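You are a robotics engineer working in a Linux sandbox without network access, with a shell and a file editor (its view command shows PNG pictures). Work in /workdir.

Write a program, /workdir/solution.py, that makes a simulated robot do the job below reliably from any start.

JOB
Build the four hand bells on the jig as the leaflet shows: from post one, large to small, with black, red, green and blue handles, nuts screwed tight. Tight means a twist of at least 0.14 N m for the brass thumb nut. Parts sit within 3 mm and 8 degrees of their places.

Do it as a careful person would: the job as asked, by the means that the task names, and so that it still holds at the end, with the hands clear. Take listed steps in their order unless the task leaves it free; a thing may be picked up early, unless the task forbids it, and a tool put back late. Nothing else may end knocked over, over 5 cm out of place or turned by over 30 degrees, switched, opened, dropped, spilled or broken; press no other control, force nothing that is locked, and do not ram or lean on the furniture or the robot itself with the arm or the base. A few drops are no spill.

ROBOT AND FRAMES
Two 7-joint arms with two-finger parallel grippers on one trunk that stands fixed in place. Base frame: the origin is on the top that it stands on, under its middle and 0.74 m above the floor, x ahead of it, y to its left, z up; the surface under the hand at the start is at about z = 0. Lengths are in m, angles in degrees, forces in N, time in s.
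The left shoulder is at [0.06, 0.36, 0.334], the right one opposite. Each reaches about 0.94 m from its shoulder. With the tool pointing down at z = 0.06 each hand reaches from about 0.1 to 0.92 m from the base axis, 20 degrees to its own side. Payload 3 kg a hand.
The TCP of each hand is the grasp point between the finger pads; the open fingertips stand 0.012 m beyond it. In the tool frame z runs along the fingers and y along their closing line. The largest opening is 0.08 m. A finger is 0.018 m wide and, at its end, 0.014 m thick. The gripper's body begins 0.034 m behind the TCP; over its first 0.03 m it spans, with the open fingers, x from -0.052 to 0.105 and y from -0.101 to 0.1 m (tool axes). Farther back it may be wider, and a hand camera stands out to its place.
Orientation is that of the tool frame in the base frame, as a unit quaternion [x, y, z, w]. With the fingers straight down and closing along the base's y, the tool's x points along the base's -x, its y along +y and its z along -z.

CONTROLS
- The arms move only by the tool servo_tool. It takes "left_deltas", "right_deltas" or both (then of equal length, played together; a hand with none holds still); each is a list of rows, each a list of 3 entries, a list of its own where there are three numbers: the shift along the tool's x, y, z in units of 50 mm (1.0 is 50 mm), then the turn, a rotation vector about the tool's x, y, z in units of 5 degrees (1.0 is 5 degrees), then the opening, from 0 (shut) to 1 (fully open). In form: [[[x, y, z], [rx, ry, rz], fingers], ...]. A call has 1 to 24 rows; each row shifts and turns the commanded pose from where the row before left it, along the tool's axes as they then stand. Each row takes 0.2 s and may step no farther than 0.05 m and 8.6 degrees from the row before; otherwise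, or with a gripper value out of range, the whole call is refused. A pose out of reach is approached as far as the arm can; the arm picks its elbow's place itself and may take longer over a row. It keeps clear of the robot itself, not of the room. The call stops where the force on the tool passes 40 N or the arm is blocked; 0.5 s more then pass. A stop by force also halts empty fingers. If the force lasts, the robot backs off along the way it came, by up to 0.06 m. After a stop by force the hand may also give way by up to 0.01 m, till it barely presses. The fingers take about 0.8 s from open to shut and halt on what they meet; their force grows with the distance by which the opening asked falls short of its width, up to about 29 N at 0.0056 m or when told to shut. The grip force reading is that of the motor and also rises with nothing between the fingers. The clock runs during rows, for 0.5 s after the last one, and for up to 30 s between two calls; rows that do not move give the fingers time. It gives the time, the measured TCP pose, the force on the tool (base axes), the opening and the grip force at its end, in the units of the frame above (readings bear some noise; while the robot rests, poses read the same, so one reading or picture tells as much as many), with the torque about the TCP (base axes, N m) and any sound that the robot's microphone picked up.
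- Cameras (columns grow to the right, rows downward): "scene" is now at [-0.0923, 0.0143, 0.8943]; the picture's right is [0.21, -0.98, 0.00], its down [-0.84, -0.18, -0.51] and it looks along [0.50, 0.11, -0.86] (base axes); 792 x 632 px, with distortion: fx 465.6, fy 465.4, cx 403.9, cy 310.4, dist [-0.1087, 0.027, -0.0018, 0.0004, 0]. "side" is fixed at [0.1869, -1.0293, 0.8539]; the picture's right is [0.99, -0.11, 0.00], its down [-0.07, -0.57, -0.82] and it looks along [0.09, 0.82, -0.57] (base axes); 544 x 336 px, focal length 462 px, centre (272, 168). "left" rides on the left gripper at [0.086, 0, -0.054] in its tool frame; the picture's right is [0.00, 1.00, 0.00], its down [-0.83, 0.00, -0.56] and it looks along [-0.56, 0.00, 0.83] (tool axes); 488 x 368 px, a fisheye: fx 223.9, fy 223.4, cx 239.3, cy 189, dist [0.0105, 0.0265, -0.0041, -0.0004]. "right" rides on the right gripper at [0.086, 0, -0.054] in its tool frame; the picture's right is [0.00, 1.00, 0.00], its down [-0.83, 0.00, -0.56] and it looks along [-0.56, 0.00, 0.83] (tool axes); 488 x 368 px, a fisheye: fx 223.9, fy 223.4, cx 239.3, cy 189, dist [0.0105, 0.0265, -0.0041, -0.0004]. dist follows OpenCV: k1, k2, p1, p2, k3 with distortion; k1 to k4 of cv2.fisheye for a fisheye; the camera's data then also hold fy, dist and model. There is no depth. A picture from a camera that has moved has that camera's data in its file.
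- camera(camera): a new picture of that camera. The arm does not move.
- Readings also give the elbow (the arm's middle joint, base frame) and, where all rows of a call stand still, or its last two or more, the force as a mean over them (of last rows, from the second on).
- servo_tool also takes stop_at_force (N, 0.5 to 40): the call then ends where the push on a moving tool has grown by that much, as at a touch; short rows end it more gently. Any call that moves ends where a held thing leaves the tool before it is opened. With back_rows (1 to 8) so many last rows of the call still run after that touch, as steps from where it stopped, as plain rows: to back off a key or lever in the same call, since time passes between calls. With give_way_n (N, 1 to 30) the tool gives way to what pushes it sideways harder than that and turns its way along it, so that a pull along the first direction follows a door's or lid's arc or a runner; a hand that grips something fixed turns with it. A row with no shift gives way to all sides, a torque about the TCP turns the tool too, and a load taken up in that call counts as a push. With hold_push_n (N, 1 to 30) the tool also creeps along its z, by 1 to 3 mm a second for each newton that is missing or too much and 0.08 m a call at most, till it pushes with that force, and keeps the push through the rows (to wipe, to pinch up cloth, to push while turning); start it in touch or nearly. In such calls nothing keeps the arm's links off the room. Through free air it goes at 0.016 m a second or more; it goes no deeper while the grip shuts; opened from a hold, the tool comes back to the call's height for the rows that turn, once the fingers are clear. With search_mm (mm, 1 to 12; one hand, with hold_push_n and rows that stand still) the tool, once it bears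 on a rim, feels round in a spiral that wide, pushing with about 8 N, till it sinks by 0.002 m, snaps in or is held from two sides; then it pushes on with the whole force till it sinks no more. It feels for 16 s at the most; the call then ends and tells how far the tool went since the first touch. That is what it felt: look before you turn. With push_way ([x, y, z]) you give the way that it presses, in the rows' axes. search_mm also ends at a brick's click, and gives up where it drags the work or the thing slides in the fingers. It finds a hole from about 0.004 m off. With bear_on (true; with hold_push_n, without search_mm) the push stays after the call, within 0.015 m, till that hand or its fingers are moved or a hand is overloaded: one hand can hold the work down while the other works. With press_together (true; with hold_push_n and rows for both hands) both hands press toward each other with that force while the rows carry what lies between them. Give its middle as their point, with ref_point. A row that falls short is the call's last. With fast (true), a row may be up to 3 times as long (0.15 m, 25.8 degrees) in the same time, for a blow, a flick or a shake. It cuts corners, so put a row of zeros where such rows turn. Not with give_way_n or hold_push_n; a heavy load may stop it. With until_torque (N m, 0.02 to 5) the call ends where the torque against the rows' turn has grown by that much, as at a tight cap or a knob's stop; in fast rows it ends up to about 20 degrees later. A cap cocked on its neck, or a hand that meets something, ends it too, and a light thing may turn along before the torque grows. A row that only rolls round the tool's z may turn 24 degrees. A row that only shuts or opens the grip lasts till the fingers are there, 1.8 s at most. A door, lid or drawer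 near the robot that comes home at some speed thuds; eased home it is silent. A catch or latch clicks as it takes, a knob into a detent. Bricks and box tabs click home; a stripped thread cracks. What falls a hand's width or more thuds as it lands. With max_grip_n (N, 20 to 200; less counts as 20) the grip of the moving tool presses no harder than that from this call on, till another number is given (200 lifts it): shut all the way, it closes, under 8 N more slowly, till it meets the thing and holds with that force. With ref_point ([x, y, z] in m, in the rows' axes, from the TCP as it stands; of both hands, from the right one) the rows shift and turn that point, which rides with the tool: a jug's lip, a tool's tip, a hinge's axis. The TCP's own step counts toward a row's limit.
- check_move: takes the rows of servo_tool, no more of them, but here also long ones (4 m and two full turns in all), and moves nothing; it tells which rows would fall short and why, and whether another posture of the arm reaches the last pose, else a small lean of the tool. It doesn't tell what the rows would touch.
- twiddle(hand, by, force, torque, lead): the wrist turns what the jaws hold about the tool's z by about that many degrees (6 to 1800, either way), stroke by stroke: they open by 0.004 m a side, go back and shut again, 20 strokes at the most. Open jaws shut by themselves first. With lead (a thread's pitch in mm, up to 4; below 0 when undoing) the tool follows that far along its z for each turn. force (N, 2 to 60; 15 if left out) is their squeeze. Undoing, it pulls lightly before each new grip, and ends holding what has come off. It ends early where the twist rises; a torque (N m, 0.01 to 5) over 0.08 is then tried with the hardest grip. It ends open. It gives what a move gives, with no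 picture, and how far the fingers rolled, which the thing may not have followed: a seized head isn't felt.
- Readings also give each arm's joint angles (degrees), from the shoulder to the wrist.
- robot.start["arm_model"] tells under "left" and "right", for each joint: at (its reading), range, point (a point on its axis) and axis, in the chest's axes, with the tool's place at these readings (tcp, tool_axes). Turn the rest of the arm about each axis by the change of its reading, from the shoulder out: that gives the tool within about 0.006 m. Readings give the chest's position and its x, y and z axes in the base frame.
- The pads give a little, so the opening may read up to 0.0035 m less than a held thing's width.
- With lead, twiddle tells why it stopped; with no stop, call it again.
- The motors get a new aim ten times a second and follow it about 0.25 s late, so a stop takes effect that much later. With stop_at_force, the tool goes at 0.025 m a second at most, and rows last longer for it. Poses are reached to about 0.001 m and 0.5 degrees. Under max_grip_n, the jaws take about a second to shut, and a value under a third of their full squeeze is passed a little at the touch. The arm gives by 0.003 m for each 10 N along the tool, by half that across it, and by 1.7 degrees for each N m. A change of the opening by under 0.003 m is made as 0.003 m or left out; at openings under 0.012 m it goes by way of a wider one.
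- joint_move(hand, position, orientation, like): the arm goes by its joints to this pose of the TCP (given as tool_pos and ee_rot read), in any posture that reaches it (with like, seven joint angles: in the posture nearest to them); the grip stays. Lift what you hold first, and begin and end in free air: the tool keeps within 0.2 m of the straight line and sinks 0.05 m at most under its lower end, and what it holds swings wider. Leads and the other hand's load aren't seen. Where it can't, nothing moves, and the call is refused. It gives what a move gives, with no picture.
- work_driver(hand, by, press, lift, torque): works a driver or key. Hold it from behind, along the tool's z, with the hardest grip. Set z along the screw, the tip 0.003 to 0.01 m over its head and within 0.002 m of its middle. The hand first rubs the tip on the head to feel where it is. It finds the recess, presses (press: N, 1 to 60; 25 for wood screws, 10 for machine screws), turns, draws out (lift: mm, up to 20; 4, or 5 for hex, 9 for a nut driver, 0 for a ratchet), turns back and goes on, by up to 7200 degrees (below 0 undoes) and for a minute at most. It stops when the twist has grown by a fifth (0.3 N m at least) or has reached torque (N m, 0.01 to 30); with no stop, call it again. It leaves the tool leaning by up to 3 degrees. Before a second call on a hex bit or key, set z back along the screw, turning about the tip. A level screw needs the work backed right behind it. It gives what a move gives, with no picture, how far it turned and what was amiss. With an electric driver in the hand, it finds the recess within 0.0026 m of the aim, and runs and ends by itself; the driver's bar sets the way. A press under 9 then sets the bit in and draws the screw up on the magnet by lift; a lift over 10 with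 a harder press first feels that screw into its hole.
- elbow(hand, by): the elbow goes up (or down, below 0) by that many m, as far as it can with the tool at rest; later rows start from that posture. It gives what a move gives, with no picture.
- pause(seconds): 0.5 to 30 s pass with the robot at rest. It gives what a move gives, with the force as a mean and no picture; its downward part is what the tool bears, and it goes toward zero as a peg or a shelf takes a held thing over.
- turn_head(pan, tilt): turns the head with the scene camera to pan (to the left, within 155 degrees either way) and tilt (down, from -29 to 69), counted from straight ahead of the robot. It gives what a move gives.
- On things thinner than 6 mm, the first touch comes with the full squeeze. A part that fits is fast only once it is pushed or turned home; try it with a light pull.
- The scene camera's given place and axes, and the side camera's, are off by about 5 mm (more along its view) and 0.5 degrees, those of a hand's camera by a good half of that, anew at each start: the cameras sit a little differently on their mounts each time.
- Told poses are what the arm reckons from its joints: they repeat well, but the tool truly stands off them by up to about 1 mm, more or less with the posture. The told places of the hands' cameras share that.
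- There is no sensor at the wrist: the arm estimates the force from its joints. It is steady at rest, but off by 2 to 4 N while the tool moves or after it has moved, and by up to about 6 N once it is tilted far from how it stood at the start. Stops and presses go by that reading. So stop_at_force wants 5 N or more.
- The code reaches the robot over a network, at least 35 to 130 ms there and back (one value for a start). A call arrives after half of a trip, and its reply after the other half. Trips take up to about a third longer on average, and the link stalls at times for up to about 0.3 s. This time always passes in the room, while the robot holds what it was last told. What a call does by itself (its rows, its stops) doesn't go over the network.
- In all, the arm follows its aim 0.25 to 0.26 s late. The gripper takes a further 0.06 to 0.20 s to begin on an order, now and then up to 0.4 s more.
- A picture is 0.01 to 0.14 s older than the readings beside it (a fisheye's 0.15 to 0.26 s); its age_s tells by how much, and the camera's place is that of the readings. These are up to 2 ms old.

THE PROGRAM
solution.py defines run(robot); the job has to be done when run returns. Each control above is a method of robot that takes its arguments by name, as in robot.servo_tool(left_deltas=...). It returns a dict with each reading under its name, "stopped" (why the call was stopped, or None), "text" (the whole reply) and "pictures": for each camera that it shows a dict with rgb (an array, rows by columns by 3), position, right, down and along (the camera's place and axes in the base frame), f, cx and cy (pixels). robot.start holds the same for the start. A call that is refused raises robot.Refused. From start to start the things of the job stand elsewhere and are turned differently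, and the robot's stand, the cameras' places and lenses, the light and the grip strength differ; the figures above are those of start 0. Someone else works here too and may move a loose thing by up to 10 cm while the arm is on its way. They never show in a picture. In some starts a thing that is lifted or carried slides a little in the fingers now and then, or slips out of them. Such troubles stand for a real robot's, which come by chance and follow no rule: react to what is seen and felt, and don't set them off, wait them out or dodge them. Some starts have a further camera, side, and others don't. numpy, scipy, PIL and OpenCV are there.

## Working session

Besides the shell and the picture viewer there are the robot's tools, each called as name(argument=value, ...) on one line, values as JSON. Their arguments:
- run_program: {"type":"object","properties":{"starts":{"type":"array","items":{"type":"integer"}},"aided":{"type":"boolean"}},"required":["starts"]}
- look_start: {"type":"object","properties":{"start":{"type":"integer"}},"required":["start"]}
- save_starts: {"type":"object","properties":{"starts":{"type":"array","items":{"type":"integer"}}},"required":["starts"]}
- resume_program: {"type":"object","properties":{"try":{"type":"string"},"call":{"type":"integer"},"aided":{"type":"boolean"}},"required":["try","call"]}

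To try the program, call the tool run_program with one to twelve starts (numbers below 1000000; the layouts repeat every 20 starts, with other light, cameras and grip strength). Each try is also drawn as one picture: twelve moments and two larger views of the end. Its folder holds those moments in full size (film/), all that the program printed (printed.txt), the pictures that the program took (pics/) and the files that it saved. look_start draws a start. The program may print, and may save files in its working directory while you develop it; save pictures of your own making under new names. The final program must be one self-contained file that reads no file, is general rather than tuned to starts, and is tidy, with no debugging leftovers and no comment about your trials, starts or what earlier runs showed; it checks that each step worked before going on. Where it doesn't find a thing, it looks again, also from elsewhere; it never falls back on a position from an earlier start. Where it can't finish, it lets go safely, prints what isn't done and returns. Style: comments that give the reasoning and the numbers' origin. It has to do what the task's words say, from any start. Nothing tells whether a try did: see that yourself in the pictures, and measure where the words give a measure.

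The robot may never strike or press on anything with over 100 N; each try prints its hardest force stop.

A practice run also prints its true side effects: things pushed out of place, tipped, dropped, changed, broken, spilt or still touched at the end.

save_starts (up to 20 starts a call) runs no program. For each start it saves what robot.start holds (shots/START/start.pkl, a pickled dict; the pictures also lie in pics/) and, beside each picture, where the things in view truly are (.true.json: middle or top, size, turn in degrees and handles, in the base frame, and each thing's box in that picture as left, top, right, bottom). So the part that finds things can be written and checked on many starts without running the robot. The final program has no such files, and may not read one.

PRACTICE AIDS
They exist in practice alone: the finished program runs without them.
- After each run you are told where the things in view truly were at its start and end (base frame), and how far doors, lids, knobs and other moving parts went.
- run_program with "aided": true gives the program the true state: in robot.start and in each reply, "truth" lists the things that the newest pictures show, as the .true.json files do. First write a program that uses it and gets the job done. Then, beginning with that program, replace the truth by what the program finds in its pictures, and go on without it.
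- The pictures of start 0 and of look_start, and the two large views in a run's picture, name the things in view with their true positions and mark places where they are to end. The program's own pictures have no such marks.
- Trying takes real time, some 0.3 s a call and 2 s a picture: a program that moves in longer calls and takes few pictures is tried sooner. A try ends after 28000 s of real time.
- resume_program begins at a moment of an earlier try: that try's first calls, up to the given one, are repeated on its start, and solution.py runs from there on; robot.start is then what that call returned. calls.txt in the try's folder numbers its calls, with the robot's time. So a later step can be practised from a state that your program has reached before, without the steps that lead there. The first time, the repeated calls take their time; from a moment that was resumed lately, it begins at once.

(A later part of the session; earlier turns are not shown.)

```bash
cd /workdir/dev; cat p5_plan.py
```

```text
# ------------------------------------------------------------------------ keeping the hand clear

def block(centre, top, radius=0.0, yaw=0.0, length=0.0, width=0.0):
    """An obstacle: all that lies under `top` and within `radius` of a level rectangle."""
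    return [*centre[:2], *heading(yaw)[:2], length / 2, width / 2, radius, top]


def part_blocks(part):
    blocks = []
    sin, cos = abs(part.axis[2]), math.hypot(*part.axis[:2])
    for (low, low_radius), (high, high_radius) in zip(part.shape.profile, part.shape.profile[1:]):
        middle, radius = part.base + part.axis * (low + high) / 2, max(low_radius, high_radius)
        top = middle[2] + sin * (high - low) / 2 + cos * radius
        blocks.append(block(middle, top, sin * radius, bearing(part.axis), cos * (high - low), 2 * (1 - sin) * radius))
    return blocks


def rim_blocks(frame, top=RIM_TOP):
    length, width = frame.length - RIM_WIDTH, frame.width - RIM_WIDTH
    return [block(frame.point(side * along / 2, side * across / 2, 0), top, RIM_WIDTH / 2,
                  frame.yaw, length - along, width - across)
            for side in (-1, 1) for along, across in ((length, 0), (0, width))]


# The arm that is not at work is parked pointing away from the job. A shoulder is 0.26 wide across
# its arm but only 0.12 along it, so this leaves the other hand the most room.
PARK_YAW, PARK_REACH = {"left": 115, "right": -115}, 0.6
POLE = (-0.01, 0)
# The robot itself: the head's pole with its foot and bracket, and the arms' bases and shoulders.
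ROBOT_BLOCKS = [block(POLE, 1.0, 0.04), block([0, 0], 0.1, 0.06), block([0.02, 0], 0.11, 0, 0, 0.12, 0.05),
                *(block(shoulder, 0.14, 0.085) for shoulder in SHOULDER.values()),
                *(block(SHOULDER[side], 0.45, 0.065, yaw + 90, 0.14) for side, yaw in PARK_YAW.items())]
WALL = block([0.72 + 0.5, 0], 1.0, 0, 0, 1.0, 4.0)  # it stands at x = 0.74 behind the table


def clearance(points, blocks):
    """The least distance from points to blocks, or 5 cm if it is more; negative inside one."""
    x, y, _, _, half_length, half_width, radius, top = blocks.T
    middle = points.mean(0)
    reach = np.linalg.norm(points - middle, axis=1).max() + 0.05 + half_length + half_width + radius
    near = (np.hypot(x - middle[0], y - middle[1]) < reach) & (top > points[:, 2].min() - 0.05)
    x, y, cos, sin, half_length, half_width, radius, top = blocks[near].T
    dx, dy = points[:, :1] - x, points[:, 1:2] - y
    along, across = abs(dx * cos + dy * sin) - half_length, abs(dy * cos - dx * sin) - half_width
    beside = np.hypot(np.maximum(along, 0), np.maximum(across, 0)) - radius
    return np.maximum(beside, points[:, 2:] - top).min(initial=0.05)


def elbow_room(spot, blocks):
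    """A bonus, as a length, for a spot far from what is taller than a rim: the palm is long and low."""
    return 0.3 * clearance(circle(at(spot, 0), 0.06)[0], blocks[blocks[:, -1] > 0.025])


def veil(view, blocks, trust):
    """Lessens the weight of the pixels that show these blocks."""
    ring = circle(np.zeros(3), 1, 32)[0][1::2]
    weight = np.ones_like(view.clear)
    for x, y, cos, sin, half_length, half_width, radius, top in blocks:
        corners = np.sign(ring) * [half_length, half_width, 0] + (radius + 1.5 * MM) * ring
        foot = polygon([x, y, 0] + corners @ [[cos, sin, 0], [-sin, cos, 0], UP], 0.01)[0]
        for loop in view.pixels(foot + np.linspace(0, top, 2 + round(top / (3 * MM)))[:, None, None] * UP):
            cv2.fillPoly(weight, [loop.round().astype(np.int32)], trust)
    view.clear *= weight


def box_points(xs, ys, zs, spacing):
    """Points on the faces of a box; its bounds and their spacing are in mm."""
    steps = [np.linspace(low, high, 1 + math.ceil(abs(high - low) / spacing)) for low, high in (xs, ys, zs)]
    grid = np.stack(np.meshgrid(*steps, indexing="ij"), -1) * MM
    inside = np.zeros(grid.shape[:3], bool)
    inside[1:-1, 1:-1, 1:-1] = True
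    return grid[~inside]


FINGERTIP, FINGER_HALF_WIDTH = 0.012, 0.009
# The hand behind its fingers, in tool axes.
HAND_BODY = np.vstack([
    box_points((-20, 20), (-103, 103), (-60, -34), 10),  # the palm
    box_points((-30, 30), (-103, 103), (-100, -60), 20),
    box_points((-52, -26), (-16, 16), (-80, -38), 10),  # the box on its back
    box_points((20, 70), (-16, 16), (-80, -57), 10),  # the camera and its bracket
    box_points((80, 92), (-16, 16), (-80, -45), 10),
    box_points((92, 105), (-16, 16), (-80, -60), 10),
    box_points((44, 88), (-30, 30), (-160, -120), 20),  # the wrist
    *(circle(-z * UP, radius, 24)[0] for z, radius in ((0.1, 0.045), (0.14, 0.05), (0.2, 0.06), (0.29, 0.05)))])


@cache
def finger_points(width, opening):
    """The room that the fingers need to close from an opening to a width. They thicken upward."""
    one = np.vstack([box_points((-9, 9), (width / MM / 2, opening / MM / 2 + thickness), zs, 3.5)
                     for zs, thickness in (((-5, 12), 14), ((-13, -5), 20), ((-34, -13), 26))])
    return np.vstack([one, one * [1, -1, 1]])


def finger_drop(pitch):
    """How far the fingers' lowest corner hangs under the TCP."""
    return FINGERTIP * math.cos(math.radians(pitch)) + FINGER_HALF_WIDTH * abs(math.sin(math.radians(pitch)))


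def reach_merit(grip):
    """How easily an arm reaches a pose from the travel height; -inf if it cannot."""
    if grip.point[2] > TRAVEL_Z:
        return -math.inf
    return rounded_reach_merit(grip.side, tuple(grip.point.round(2)), round(grip.yaw) % 360, round(grip.pitch))


@cache
def rounded_reach_merit(side, point, yaw, pitch):
    axes, merit = hand_axes(yaw, pitch), 25
    # The arm is folded most where its wrist passes the shoulder's height.
    for z in (point[2], max(point[2], SHOULDER[side][2] + HAND_LENGTH * axes[2, 2]), TRAVEL_Z):
        merit = min(merit, best_posture(side, at(point, z), axes)[1])
        if merit == -math.inf:
            return merit
    # An arm that reaches across the robot has to pass the head's pole: their radii add up to 0.11.
    gap = min(apart(link, POLE) for link in np.linspace(SHOULDER[side], point - HAND_LENGTH * axes[:, 2], 20))
    return merit - 2000 * max(0, 0.16 - gap) if gap > 0.125 else -math.inf


def room_merit(point, axes, width, opening, blocks):
    """How much room the hand has at a pose; -inf if it has none. The fingers' places are known to
    a millimetre or two, the rest of the hand and what it passes only to several."""
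    fingers = clearance(point + finger_points(width, opening) @ axes.T, blocks)
    if fingers <= 0:
        return -math.inf
    body = point + HAND_BODY @ axes.T
    rest = min(clearance(body, blocks), body[:, 2].min() - TRAY_FLOOR)
    return 40 * min(fingers / (5 * MM), 1) + 40 * min(rest / (20 * MM), 1) if rest > 4 * MM else -math.inf


@dataclass(eq=False)
class Grip:
    """A way of holding a part: the TCP's pose, the part's width there and the opening to come in with."""
    side: str
    point: np.ndarray
    yaw: float
    pitch: float
    width: float
    opening: float
    merit: float = 0.0
    rights: bool = False  # whether a lying part can be stood up from this grip

    @property
    def axes(self):
        return hand_axes(self.yaw, self.pitch)


def best_of(options, blocks, wanted=lambda grip: True):
    """The grip with the most merit, to which reach and room are added; None if none will do."""
    reachable = [replace(grip, merit=grip.merit + reach_merit(grip)) for grip in options]
    best = None
    for grip in sorted(reachable, key=lambda grip: -grip.merit):
        bar = best.merit if best else -math.inf
        if grip.merit + 80 <= bar or grip.merit == -math.inf:
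            break
        grip.merit += room_merit(grip.point, grip.axes, grip.width, grip.opening, blocks)
        if grip.merit > bar and wanted(grip):
            best = grip
    return best
```

```bash
cd /workdir/dev; cat p9_job.py
```

```text
# ------------------------------------------------------------------------------------- the job

# The leaflet's steps in order, each for posts one to four.
LEAFLET = [[ROD] * 4, CUPS, [FERRULE] * 4, HANDLES, [NUT] * 4]
THREAD_PITCH_MM = 0.8  # the rod is 5 mm thick, with the standard thread
NUT_TURN = 2160  # a nut bears on the handle after six turns
NUT_TORQUE = 0.2  # N m; well over the 0.14 asked for, and under what makes the pads slip


class Builder(Righter):
    """The steps of the job."""

    def __init__(self, robot):
        super().__init__(robot)
        self.turned, self.tight = [0] * 4, [False] * 4  # how far each nut has been turned, and to what end

    def turning_grip(self, index):
        """A grip from straight above on the nut on a rod. A stroke of twiddle rolls the hand by up to 90
        degrees each way, and by less where the robot is in its own way; the more, the better."""
        point, width = self.bells[index][-1].base + 0.011 * UP, 2 * NUT.radius
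        options = [self.rated(Grip(side, point, yaw, 0, width, width + PLAY))
                   for side, yaw in product(SHOULDER, range(0, 360, 15))]
        blocks = self.blocks(self.bells[index])
        for sweep in (90, 60, 40, 20, 0):
            grip = best_of(options, blocks, lambda grip: all(
                best_of([replace(grip, yaw=grip.yaw + turn)], blocks) for turn in range(-sweep, sweep + 1, 10)))
            if grip:
                return grip
        raise Trouble(f"no hand can turn the nut on post {index + 1}")

    def tighten(self, index, grip):
        """Screws the nut on a rod down on the handle."""
        arm, nut = self.take(grip.side), self.bells[index][-1]
        arm.opening = grip.opening
        arm.go(hover(grip, nut.top), grip.axes)
        log("hover", grip)
        seen = recognise(arm.look(), nut, 4 * MM)
        if seen is None:
            raise Trouble(f"the nut does not show on post {index + 1}")
        arm.move(at(seen.base, arm.point[2]))
        if not arm.lower_to(grip.point[2]):
            raise Trouble(f"a finger met the nut on post {index + 1}")
        limit, ending = self.turned[index] + 1.5 * NUT_TURN, None
        while self.turned[index] < limit and not ending:
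            arm.reply = self.robot.twiddle(hand=arm.side, by=900, lead=THREAD_PITCH_MM, torque=NUT_TORQUE)
            self.turned[index] += arm.reply["fingers rolled"]
            ending = arm.reply["stopped"] or (arm.reply["fingers rolled"] < 10 and "the hand does not turn")
            log("twiddle", index, self.turned[index], arm.reached, arm.reading("torque"), arm.reading("finger_gap"))
        # A twist that rises long before the nut can be down means that it binds, not that it is tight.
        self.tight[index] = "rose to the torque asked for" in str(ending) and self.turned[index] > 0.7 * NUT_TURN
        arm.take_stock()
        arm.set_fingers(grip.opening)
        arm.move(axes=grip.axes)  # the way up is known to be free at this yaw
        arm.rise()
        if not self.tight[index]:
            raise Trouble(f"the nut on post {index + 1} did not get tight: {ending or 'it goes on turning'}")

    def screw_down(self, index):
        for _ in range(4):
            try:
                grip = self.turning_grip(index)
                with noting_failure(self.failed_grips, grip):
                    self.tighten(index, grip)
            except Trouble as trouble:
                self.recover(trouble)
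            if self.tight[index]:
                return

    def fetch(self, shape, index):
        """Gets a standing part into a hand. One that lies is stood up, and one that is hemmed in is
        given room; it then has to be fetched anew."""
        for count, parts in enumerate(self.sightings(shape)):
            hemmed_in = []
            log("sighted", count, *parts)
            for part in sorted(parts, key=lambda part: (self.failures_at(part), not part.upright)):
                if self.failures_at(part) >= 5:
                    continue
                plain = part.shape is ROD or (count == 0 and part.upright and not self.failures_at(part))
                seen = part if plain else self.look_closely(part)
                if seen is None:
                    self.failed_parts += [part] * 3  # a likeness that fails twice is passed over from then on
                    continue
                grip = self.grip_on(seen, index)
                log("chosen", seen, grip)
                if grip:
                    return self.take_up(seen, grip)
                hemmed_in.append(seen)
            for part in hemmed_in:
                self.failed_parts.append(part)
                if self.make_room(part, index) or (part.shape is not ROD and self.nudge(part)):
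                    return
        raise Missing(f"no {shape.name} is to be seen within reach")

    def recover(self, trouble=None):
        """Lifts the hands clear after a step went wrong, and notes if a held part is gone."""
        if trouble:
            print(f"Setback: {trouble}")
        for arm in self.arms.values():
            with suppress(Trouble):
                arm.rise()
        if self.held and not self.holding():
            self.lost_at[self.held.shape.name] = at(self.arms[self.grip.side].point, 0)
            self.held = None

    def add(self, shape, index):
        """Puts a part on its post, with new looks and other grips after each setback."""
        tries_left, doubtful, searches = 0, False, 0
        for _ in range(24):
            try:
                if self.held and tries_left:
                    tries_left -= 1
                    return self.put_on(index)
                if self.held:
                    self.put_back()
                if doubtful and self.inspect(shape, index):
                    return
                tries_left, doubtful = 0, False
                self.fetch(shape, index)
                tries_left = 3
            except Trouble as trouble:
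                self.recover(trouble)
                # A part that left the fingers over its post may have gone on it.
                doubtful |= any(apart(arm.point, self.axis_of(index)) < 0.08 for arm in self.arms.values())
                searches += isinstance(trouble, Missing)
                if searches == 2:
                    break
        if self.held:
            self.put_back()

    def build(self):
        """Finds the fixtures, then follows the leaflet. A bell that lacks a part gets no further ones."""
        self.look_from_head()
        for colour in TRAYS:
            self.calibrate(colour)
        self.read_jig()
        for step, shapes in enumerate(LEAFLET):
            for index, shape in enumerate(shapes):
                if len(self.bells[index]) == step:
                    self.add(shape, index)
                if len(self.bells[index]) == len(LEAFLET):
                    self.screw_down(index)

    def leave(self):
        """Frees both hands and takes them away from the work."""
        self.recover()
        if self.held:
            self.put_back()
        for arm in self.arms.values():
            self.park(arm)

    def undone(self):
        """Yields what is still to do, in words."""
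        for index, bell in enumerate(self.bells):
            lacking = [shapes[index].name for shapes in LEAFLET[len(bell):]]
            if lacking:
                yield f"bell {index + 1} lacks: {', '.join(lacking)}"
            elif not self.tight[index]:
                yield f"the nut of bell {index + 1} is not tight"


def run(robot):
    builder = Builder(robot)
    for stage in (builder.build, builder.leave):
        try:
            stage()
        except (Trouble, robot.Refused) as trouble:
            print(f"Stopped: {trouble}")
    undone = list(builder.undone())
    print("Not done: " + "; ".join(undone) if undone else "All four bells are built and their nuts are tight.")
```

```bash
cd /workdir/dev; cat p6_bench.py
```

```text
# ------------------------------------------------------------------ what is known of the table

TRAYS = {"felt": (CUP_TRAY_SIZE, HOLDERS), "card": (SMALL_TRAY_SIZE, PEGS)}
SMALL_PARTS = [FERRULE, *HANDLES, NUT]


def nearer_side(point):
    return min(SHOULDER, key=lambda side: apart(point, SHOULDER[side]))


def tray_of(shape):
    return "card" if shape in SMALL_PARTS else "felt"


class Bench:
    """The two arms and all that the cameras have shown so far."""

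    def __init__(self, robot):
        self.robot = robot
        self.arms = {side: Arm(robot, side) for side in SHOULDER}
        self.jig, self.trays, self.clutter = None, {}, np.zeros((0, 3))
        # The parts last seen in and around each tray, and those that were found or put elsewhere.
        self.loose = {place: [] for place in (*TRAYS, "astray")}
        self.bells = [[] for _ in range(4)]  # the parts on each post
        self.failed_parts = []  # one entry for each time that a loose part could not be picked up
        self.failed_grips = []  # likewise for the poses of a hand that led to nothing
        self.lost_at = {}  # for a shape: where such a part last slipped from the fingers

    def fittings(self):
        """The blocks of the trays' rims, holders and pegs, and of the jig's edges and posts."""
        jig, felt, card = self.jig, self.trays["felt"], self.trays["card"]
        posts = [block(post_top(jig, index), POST_TOP, 0, jig.yaw, POST_WIDTH, POST_WIDTH) for index in range(4)]
        holders = [block(felt.point(*place, 0), HOLDER_TOP, 0, felt.yaw, HOLDER_WIDTH, HOLDER_WIDTH)
                   for place in HOLDERS]
        pegs = [block(card.point(*place, 0), PEG_TOP, 2.5 * MM) for place in PEGS]
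        return [*rim_blocks(felt), *rim_blocks(card), *rim_blocks(jig, PLATE_TOP), *posts, *holders, *pegs]

    def blocks(self, spare=()):
        """Everything that the hand has to miss, but for the parts in `spare`."""
        blocks = [*ROBOT_BLOCKS, WALL, *self.fittings(), block(self.jig.centre, PLATE_TOP, 0, self.jig.yaw, *JIG_SIZE)]
        blocks += [block(cell, cell[2], CLUTTER_CELL / 2) for cell in self.clutter]
        for parts in (*self.loose.values(), *self.bells):
            blocks += [piece for part in parts if part not in spare for piece in part_blocks(part)]
        return np.array(blocks)

    def masked(self, views, shape=None):
        """Views for finding a loose part: without the bells, and for a rod with less trust in the
        fittings, whose long edges look like one."""
        views = [View(view.picture, view.mount) for view in views]
        for view in views:
            veil(view, [piece for bell in self.bells for part in bell for piece in part_blocks(part)], 0)
            veil(view, self.fittings() if shape is FALLEN_ROD else [], 0.5)
        return views

    def floor_under(self, point):
        """The height that a loose part rests at."""
        if self.jig.holds(point):
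            return PLATE_TOP
        return TRAY_FLOOR if any(tray.holds(point, -RIM_WIDTH / 2) for tray in self.trays.values()) else 0.0

    def is_open(self, point):
        """Whether a loose part can be at a point: not within the clutter, the robot or the jig's posts.
        Seven cells of the clutter lie around a point inside it, and about half as many at its edge."""
        in_clutter = (np.linalg.norm(self.clutter[:, :2] - point[:2], axis=1) < 1.5 * CLUTTER_CELL).sum() > 5
        on_post = any(apart(point, post_top(self.jig, index)) < POST_WIDTH for index in range(4))
        return not in_clutter and not on_post and clearance(at(point, 0)[None], np.array([*ROBOT_BLOCKS, WALL])) >= 0

    def admits(self, part):
        """Whether a loose part can be where it seems to be. The jig's shaded side looks like a black handle."""
        off_jig = clearance(part.middle[None], np.array(rim_blocks(self.jig, PLATE_TOP)))
        return self.is_open(part.middle) and off_jig > 0.6 * part.shape.radius_at(part.shape.height / 2)

    def on_table(self, point):
        """Whether a point is well within the table, which ends 0.32 to the side of each tray's middle."""
        low, high = sorted(tray.centre[1] for tray in self.trays.values())
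        return STAND_FRONT + 0.04 < point[0] < 0.62 and low - 0.24 < point[1] < high + 0.24

    def rated(self, grip):
        """The grip, with less merit if its arm has to be fetched first, or if one like it has failed."""
        alike = sum(apart(grip.point, old.point) < 0.012 and abs(wrap(grip.yaw - old.yaw, 180)) < 25
                    for old in self.failed_grips)
        return replace(grip, merit=grip.merit - 20 * self.arms[grip.side].parked - 60 * alike)

    def park(self, arm):
        """Swings an arm back, clear of the other arm and of the head's view."""
        if not arm.parked:
            yaw = PARK_YAW[arm.side]
            arm.go(at(SHOULDER[arm.side] + PARK_REACH * heading(yaw), TRAVEL_Z), hand_axes(yaw))
            arm.parked = True

    def take(self, side):
        """One arm works at a time, while the other is parked."""
        for arm in self.arms.values():
            if arm.side != side:
                self.park(arm)
        self.arms[side].parked = False
        return self.arms[side]

    def views_of(self, target, distance, ways, sides=tuple(SHOULDER)):
        """Yields a picture of a place for each way (yaw, lean) of seeing it that an open hand can get to."""
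        for yaw, lean in ways:
            options = []
            for side, turn, pitch in product(sides, range(-60, 61, 15), range(0, 46, 9)):
                point, _ = viewpoint(target, distance, yaw + turn, lean, pitch)
                # The optical axis leans 34 degrees at pitch 0; the lower part of the picture shows the hand.
                off_centre = abs(lean + pitch - 25)
                merit = -abs(turn) - 2 * off_centre
                options.append(Grip(side, point, yaw + turn, pitch, FULL_OPENING, FULL_OPENING, merit))
            if pose := best_of(map(self.rated, options), self.blocks()):
                arm = self.take(pose.side)
                arm.opening = FULL_OPENING
                try:
                    arm.go(pose.point, pose.axes)
                except Short:
                    self.failed_grips.append(pose)
                else:
                    yield arm.look()

    def overview(self, centre, distance=0.28):
        """Two pictures from above, from places apart, so that heights show and highlights move."""
        side = nearer_side(centre)
        radial = bearing(centre - SHOULDER[side])
        views = [view for way in (-1, 1) for view in self.views_of(
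            at(centre + way * 0.04 * heading(radial + 90), 0), distance, [(radial + way * 25, 0)], [side])]
        if not views:
            raise Trouble(f"no hand gets a view of {np.round(centre, 2)}")
        return views

    def look_from_head(self):
        """Finds the jig, the trays and the clutter roughly, to about a centimetre."""
        for arm in self.arms.values():
            arm.move(np.array([min(arm.point[0], TRAVEL_X), arm.point[1], TRAVEL_Z]))
            self.park(arm)
        for pan, tilt in ((10, 66), (25, 60), (-10, 60)):
            self.robot.turn_head(pan=pan, tilt=tilt)
            time.sleep(0.3)
            view = View(self.robot.camera(camera="scene")["pictures"]["scene"])
            middle = np.array([0.35, 0.1, 0])
            jig = find_frame(view, "jig", JIG_SIZE, PLATE_TOP, middle, 0.6)
            trays = {colour: find_frame(view, colour, size, TRAY_FLOOR, middle, 0.6)
                     for colour, (size, _) in TRAYS.items()}
            if jig and all(trays.values()):
                self.jig, self.trays, self.clutter = jig, trays, find_clutter(view, [jig, *trays.values()])
                return
        raise Trouble("the jig and its two trays are not in sight")

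    def calibrate(self, colour):
        """Looks a tray over with the nearer hand, and finds how that hand's camera is mounted."""
        side = nearer_side(self.trays[colour].centre)
        arm, views = self.arms[side], []
        for distance in (0.34, 0.28, 0.31, 0.26):
            aimed_at = self.trays[colour].centre
            views += self.overview(aimed_at, distance)
            arm.mount, sharpness = fit_mount(views)
            latest = [View(view.picture, arm.mount) for view in views[-2:]]
            found = self.refit_tray(colour, latest) and apart(self.trays[colour].centre, aimed_at) < 0.03
            log("calibrate", sharpness, found)
            if found and len(views) > 2 and sharpness > 0.6:
                self.stock(colour, latest)
                return
        raise Trouble(f"the {side} camera does not show the tray and its own fingers clearly")

    def refit_tray(self, colour, views):
        """Notes where views show a tray. Returns whether they do."""
        tray, strength = find_tray(views, colour, *TRAYS[colour], self.trays[colour].centre)
        log("tray", strength)
        if strength > 0.3:
            self.trays[colour] = tray
        return strength > 0.3

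    def read_jig(self):
        """Looks at both long sides of the jig. The digits are on one, and run from left to right."""
        for distance in (0.19, 0.22):
            yaws = self.jig.yaw + 90, self.jig.yaw - 90
            views = [view for yaw in yaws for view in self.views_of(
                at(self.jig.centre - self.jig.width / 2 * heading(yaw), 0.012), distance, [(yaw, 30)])]
            if len(views) < 2:
                continue
            self.jig, strength = refit_frame(views, self.jig, jig_outline, 0.018)
            contrasts = [digit_contrast(view, self.jig) for view in views]
            if strength > 0.35 and abs(contrasts[0] - contrasts[1]) > 0.12:
                if contrasts[1] > contrasts[0]:
                    self.jig = self.jig.reversed()
                return
        raise Trouble("the digits on the jig cannot be made out")

    def stock(self, colour, views, wanted=None):
        """Notes the parts that views show in and around a tray."""
        tray, placed = self.trays[colour], [part.shape for bell in self.bells for part in bell]
        shapes = [shape for shape in (CUPS if colour == "felt" else SMALL_PARTS)
                  if placed.count(shape) < (4 if shape in (FERRULE, NUT) else 1)]
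        self.loose[colour] = find_parts(self.masked(views), shapes, wanted, tray.centre, self)
        if colour == "felt":
            self.loose[colour] += find_rods(views, tray)
        self.loose["astray"] = [part for part in self.loose["astray"] if part.shape is FALLEN_ROD or (
            apart(part.middle, tray.centre) > 0.15 and not any(map(part.overlaps, self.loose[colour])))]

    def forget(self, part):
        """Strikes a part off the lists, under whichever sighting of it."""
        self.loose = {place: [other for other in parts if not (other.shape is part.shape and other.overlaps(part))]
                      for place, parts in self.loose.items()}

    def note(self, part):
        self.forget(part)
        self.loose["astray"].append(part)

    def strays(self, shape, place):
        """The parts of a shape around a place that have not been seen by their tray."""
        views = self.overview(place, 0.26)
        known = [part for parts in self.loose.values() for part in parts]
        if shape is ROD:
            # A collar cannot lie inside another part.
            return [rod for rod in find_fallen_rods(self.masked(views, FALLEN_ROD), self)
                    if not any(apart(rod.base + SHANK_LENGTH * rod.axis, other.middle) < other.shape.radius + 5 * MM
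                               or (other.shape is FALLEN_ROD and rod.overlaps(other)) for other in known)]
        return [part for part in find_parts(self.masked(views), [shape], shape, place, self)
                if not any(map(part.overlaps, known))]

    def sightings(self, shape):
        """Yields lists of the loose parts of a shape: first those by their tray, then any others on the table."""
        colour = tray_of(shape)
        views = self.overview(self.trays[colour].centre)
        self.refit_tray(colour, views)
        self.stock(colour, views, shape)
        yield [part for part in self.loose[colour] if part.shape is shape]
        yield [part for part in self.loose["astray"] if part.shape.name == shape.name]
        home = self.lost_at.get(shape.name, self.trays[colour].centre)
        low, high = sorted(tray.centre[1] for tray in self.trays.values())
        places = [np.array([x, y, 0]) for x in (0.24, 0.46) for y in np.linspace(low - 0.2, high + 0.2, 6)]
        for place in [home] + sorted(places, key=lambda place: apart(place, home)):
            try:
                parts = self.strays(shape, place)
            except Trouble as trouble:
                print(trouble)
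            else:
                self.loose["astray"] += parts
                yield parts

    def look_closely(self, part):
        """A loose part as three near views show it, or None if they do not."""
        radial = bearing(part.middle - SHOULDER[nearer_side(part.middle)])
        views = list(self.views_of(part.middle, 0.17, [(radial, 0), (radial + 90, 28), (radial - 90, 28)]))
        seen, fit = fit_pose(self.masked(views, part.shape), part, self, True) if views else (part, 0)
        log("closely", len(views), part, seen, fit)
        self.forget(part)
        if fit < least_fit(part.shape) or not self.admits(seen):
            return None
        self.note(seen)
        return seen

    def failures_at(self, part):
        return sum(apart(part.middle, old.middle) < 0.008 and old.shape is part.shape for old in self.failed_parts)
```

```bash
cd /workdir/dev; cat p7_fit.py
```

```text
# ------------------------------------------------------------- taking parts and putting them on

ROD_TIP = POST_TOP + ROD.height
CUP_TOP = 0.075  # every cup hangs by its crown on the rod's collar
NUT_START = 5.5 * MM  # how far a nut slips onto the rod before its thread takes
PALM_ROOM = 0.027  # how far a rod may come up between the fingers; the palm is 0.034 behind the TCP
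FLOOR_GAP = 1.5 * MM  # the tool stands up to 1 mm off its told place
PLAY = 0.012  # how much wider than a part the fingers open, where there is room
# Offsets (forward, sideways) in mm to try when a part does not go on. Forward comes first, since
# a picture tells distance less well than direction. A bore finds the rod from about 1.3 mm off.
PECKS = [(0, 0), (1.4, 0), (-1.4, 0), (0.6, 1.3), (-0.6, -1.3), (-0.6, 1.3), (0.6, -1.3),
         (2.9, 0), (-2.9, 0), (2.1, 1.4), (-2.1, -1.4), (-2.1, 1.4), (2.1, -1.4), (0, 0)]
TWISTS = (6, -6, 13, -13)  # a square shank goes into its socket when it is turned right to about 4 degrees


def grip_height(shape):
    """Where a part is taken, from its base: where it is widest and straight-sided."""
    if shape in CUPS:
        return shape.height - 0.014
    return {ROD: 0.059, FALLEN_ROD: 0.045, FERRULE: 0.005, NUT: 0.0055}.get(shape, 0.040)


def home_height(shape):
    """Where a part's base comes to rest on the bell; for the nut, before it is screwed down."""
    if shape in CUPS:
        return CUP_TOP - shape.height
    return {ROD: POST_TOP, FERRULE: CUP_TOP, NUT: ROD_TIP - NUT_START}.get(shape, CUP_TOP + FERRULE.height)


def entry_height(shape):
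    """Where a part's base is when it meets the post's top or the rod's tip."""
    if shape in CUPS:
        return ROD_TIP - shape.height + 3 * MM
    return POST_TOP + SHANK_LENGTH if shape is ROD else ROD_TIP


def feeling_depths(shape):
    """How deep to feel, and from which depth on a part is surely in. A shank can jam in the chamfer, a
    nut stops at its thread, and the others can catch where the rod thickens, 8 to 10 mm down."""
    if shape in (ROD, FALLEN_ROD):
        return SHANK_LENGTH + 0.5 * MM, 8 * MM
    return (NUT_START + 2 * MM, NUT_START - 2 * MM) if shape is NUT else (9 * MM, 7 * MM)


def pinched(part):
    """A part in tool axes, once the closing fingers have centred it and laid it along or across their pads."""
    if abs(part.axis[1]) > 0.95:
        return part.moved([0, -part.middle[1], 0])
    axis, height = unit(part.axis * [1, 0, 1]), -part.base @ part.axis
    return Part(part.shape, (part.base + height * part.axis) * [1, 0, 1] - height * axis, axis)


def hover(grip, top):
    """Where the hand looks from at a thing's top: that then lies straight ahead of the fingers,
    and in the clear over them in the picture."""
    rise = max(0.055, 0.08 - top[2])
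    return top + rise * (UP + math.tan(math.radians(grip.pitch)) * heading(grip.yaw))


class Fitter(Bench):
    """Takes standing parts and puts them on the posts."""

    def __init__(self, robot):
        super().__init__(robot)
        self.grip, self.held = None, None  # the last grip, and the part in it in tool axes

    def standing_grip(self, part, index=None, spare=()):
        """The best grip on a standing part; with a post's index, one from which it can be put on that post."""
        height = grip_height(part.shape)
        width = 2 * part.shape.radius_at(height)
        options = []
        for side, yaw, pitch in product(SHOULDER, range(0, 360, 15), (0, 15, 30, 45, -15)):
            point = part.base + max(height, finger_drop(pitch) + FLOOR_GAP) * UP
            # Beside a rim or a neighbour the fingers open less, or take the part off their middle (mm).
            for play, shift in ((12, 0), (6, 0), (8, 3), (8, -3)):
                options.append(Grip(side, point + shift * MM * heading(yaw), yaw, pitch, width, width + play * MM,
                                    merit=play - 4 * abs(shift) - 0.4 * abs(pitch)))
        blocks = self.blocks([part, *spare])

        def workable(grip):
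            above = hover(grip, part.top)
            sight = np.linspace(part.top, above + grip.axes @ CAMERA_IN_TOOL, 20)
            return (clearance(sight[1:], blocks) > 4 * MM and best_of([replace(grip, point=above)], blocks)
                    and (index is None or self.placing(grip, part.seen_from(grip.point, grip.axes), index)))

        return best_of(map(self.rated, options), blocks, workable)

    def pick_standing(self, part, grip):
        """Looks at a standing part once more from just above it, and takes it."""
        arm = self.take(grip.side)
        arm.opening = grip.opening
        arm.go(hover(grip, part.top), grip.axes)
        log("hover", grip)
        seen = recognise(arm.look(), part, 6 * MM)
        if seen is None:
            raise Trouble(f"the {part.shape.name} is not where it was seen")
        self.close_on(seen, replace(grip, point=grip.point + seen.base - part.base))

    def close_on(self, part, grip):
        """Comes straight down round a part, takes it and lifts it."""
        arm = self.arms[grip.side]
        arm.set_fingers(grip.opening)
        arm.move(at(grip.point, arm.point[2]))
        arm.move(at(grip.point, part.hoops()[..., 2].max() + finger_drop(grip.pitch) + 5 * MM))
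        if not arm.lower_to(grip.point[2]):
            raise Trouble(f"a finger met something beside the {part.shape.name}")
        self.grip, self.held = grip, pinched(part.seen_from(arm.reached, grip.axes))
        gap = arm.squeeze(grip.width)
        log("gap", part, gap, grip)
        if gap > grip.width + 2.5 * MM and not part.upright:
            # It has stayed askew, which will do for laying it down elsewhere.
            self.grip, self.held = replace(grip, width=gap), part.seen_from(arm.reached, grip.axes)
        # The pads give, so the gap may read 3.5 mm short.
        if not -3.5 * MM < gap - self.grip.width < 2.5 * MM:
            self.let_go(grip.opening)
            raise Trouble(f"the fingers closed to {gap / MM:.1f} mm on the {part.shape.name}")
        self.forget(part)
        arm.rise()
        self.check_hold()

    def holding(self):
        return self.arms[self.grip.side].reading("finger_gap") > max(self.grip.width - 5 * MM, 2 * MM)

    def check_hold(self):
        if not self.holding():
            raise Trouble(f"the {self.held.shape.name} slipped out of the fingers")

    def let_go(self, opening=None):
        self.arms[self.grip.side].set_fingers(opening or self.grip.width + PLAY)
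        self.held = None

    def put_back(self):
        """Returns the held part to where it was taken from."""
        arm = self.arms[self.grip.side]
        arm.go(self.grip.point + (0.06 + ROD_HANG) * UP, self.grip.axes)
        arm.lower_to(self.grip.point[2])
        self.note(self.held.carried(self.grip.point, self.grip.axes))
        self.let_go()
        arm.rise()

    def axis_of(self, index):
        """The top of the post, or the tip of the rod in it, as last seen."""
        bell = self.bells[index]
        return at(bell[0].base, ROD_TIP) if bell else post_top(self.jig, index)

    def placing(self, grip, held, index):
        """The hand's best pose for letting a held part go on a post; None if there is none."""
        if held.shape is ROD:
            # The rod's square shank stands square to its tray, and has to be square to the jig.
            z, yaws = POST_TOP, grip.yaw + self.jig.yaw - self.trays["felt"].yaw + np.arange(0, 360, 90)
        else:
            z, yaws = max(home_height(held.shape), ROD_TIP - PALM_ROOM + (grip.axes @ held.base)[2]), range(0, 360, 15)
        # Looking across the jig, the camera has the plain table behind the rod.
        options = [replace(grip, point=at(self.axis_of(index), z) - hand_axes(yaw, grip.pitch) @ held.base, yaw=yaw,
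                           opening=grip.width + PLAY, merit=15 * abs(math.sin(math.radians(yaw - self.jig.yaw))))
                   for yaw in yaws]
        return best_of(map(self.rated, options), self.blocks(self.bells[index]),
                       lambda pose: reach_merit(replace(pose, point=self.aiming_point(pose, held, index))) > -math.inf)

    def aiming_point(self, pose, held, index):
        """The hand's place for a look at the post or rod: the held part is above and beyond it."""
        above = self.axis_of(index) + (0.015 + (ROD_HANG if held.shape is ROD else 0)) * UP
        return above + (held.shape.radius + 0.012) * heading(pose.yaw) - pose.axes @ held.base

    def aim(self, view, index):
        """Where a view shows the post's top or the rod's tip."""
        bell, expected = self.bells[index], self.axis_of(index)
        if bell:
            shift, strength = fit_tip(view, bell, expected)
        else:
            shift, strength = fit_shift([(view, post_outline(self.jig, index))], 6 * MM)
        log("aim", index, expected, shift, strength)
        if strength < 0.25:
            raise Trouble(f"post {index + 1} is not where it was seen")
        if not bell and socket_covered([view], expected + shift):
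            raise Trouble(f"something covers the socket of post {index + 1}")
        return expected + shift

    def feel_on(self, pose, entry):
        """Feels around the hand's place `entry` till the held part goes in or on, and lets go of it at the
        height of `pose`."""
        arm, shape = self.arms[pose.side], self.held.shape
        rod = shape in (ROD, FALLEN_ROD)
        # A socket's chamfer and a cup's crown lead in from farther off than a plain bore does.
        scale = (1.6 if rod or shape in CUPS else 1.0) * MM
        depth, enough = feeling_depths(shape)
        tries = [(*offset, 0) for offset in PECKS]
        tries[3:3] = [(0, 0, twist) for twist in TWISTS if rod]
        meets, above = entry[2], 8 * MM + rod * (ROD_HANG - SHANK_LENGTH)
        arm.move(at(entry, arm.point[2]))
        for forward, sideways, twist in tries:
            axes = hand_axes(pose.yaw + twist, pose.pitch)
            offset = scale * (forward * heading(pose.yaw) + sideways * heading(pose.yaw + 90))
            arm.centre_on(at(entry + offset + (pose.axes - axes) @ self.held.base, meets + above), axes)
            arm.lower_to(meets - depth, step=2 * MM)
            self.check_hold()
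            log("peck", forward, sideways, twist, (arm.reached - entry), arm.reading("finger_gap"))
            if arm.reached[2] < meets - enough:
                break
            # A part that has slid down in the fingers meets the rod early. A rod's clapper does so too.
            meets = meets if rod else max(meets, arm.reached[2])
            arm.move(at(arm.point, meets + above))
        else:
            raise Trouble(f"the {shape.name} does not go in place")
        if not rod and arm.reached[2] > pose.point[2] + 1 * MM:
            arm.lower_to(pose.point[2] - 0.5 * MM)
        log("down", arm.reached - pose.point)
        self.let_go()

    def put_on(self, index):
        """Puts the held part into the post or onto its rod, letting go of it as low as the palm allows."""
        arm, held = self.arms[self.grip.side], self.held
        pose = self.placing(self.grip, held, index)
        if pose is None:
            raise Trouble(f"the hand finds no room over post {index + 1}")
        log("pose", pose)
        with noting_failure(self.failed_grips, pose):
            arm.go(self.aiming_point(pose, held, index), pose.axes)
            self.check_hold()
            target = self.aim(arm.look(), index)
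            self.feel_on(pose, at(target, entry_height(held.shape)) - pose.axes @ held.base)
        above = hover(pose, at(target, ROD_TIP + (NUT.height if held.shape is NUT else 0)))
        arm.move(at(arm.point, above[2]))
        arm.move(above)
        if not self.confirm(held.shape, index, arm.look()):
            raise Trouble(f"the {held.shape.name} does not show on post {index + 1}")

    def confirm(self, shape, index, view):
        """Whether a view shows a part in its place on a bell; if so, it is noted there."""
        expected = Part(shape, at(self.axis_of(index), home_height(shape)), UP)
        seen = recognise(view, expected, 6 * MM if shape is ROD else 3 * MM)
        if seen:
            self.bells[index].append(seen)
        return seen is not None

    def inspect(self, shape, index):
        """Looks at a post from two more sides for a part that may have gone on it unseen."""
        target = at(self.axis_of(index), home_height(shape) + shape.height / 2)
        views = self.views_of(target, 0.17, [(self.jig.yaw + turn, 25) for turn in (90, -90)])
        return any(self.confirm(shape, index, view) for view in views)
```

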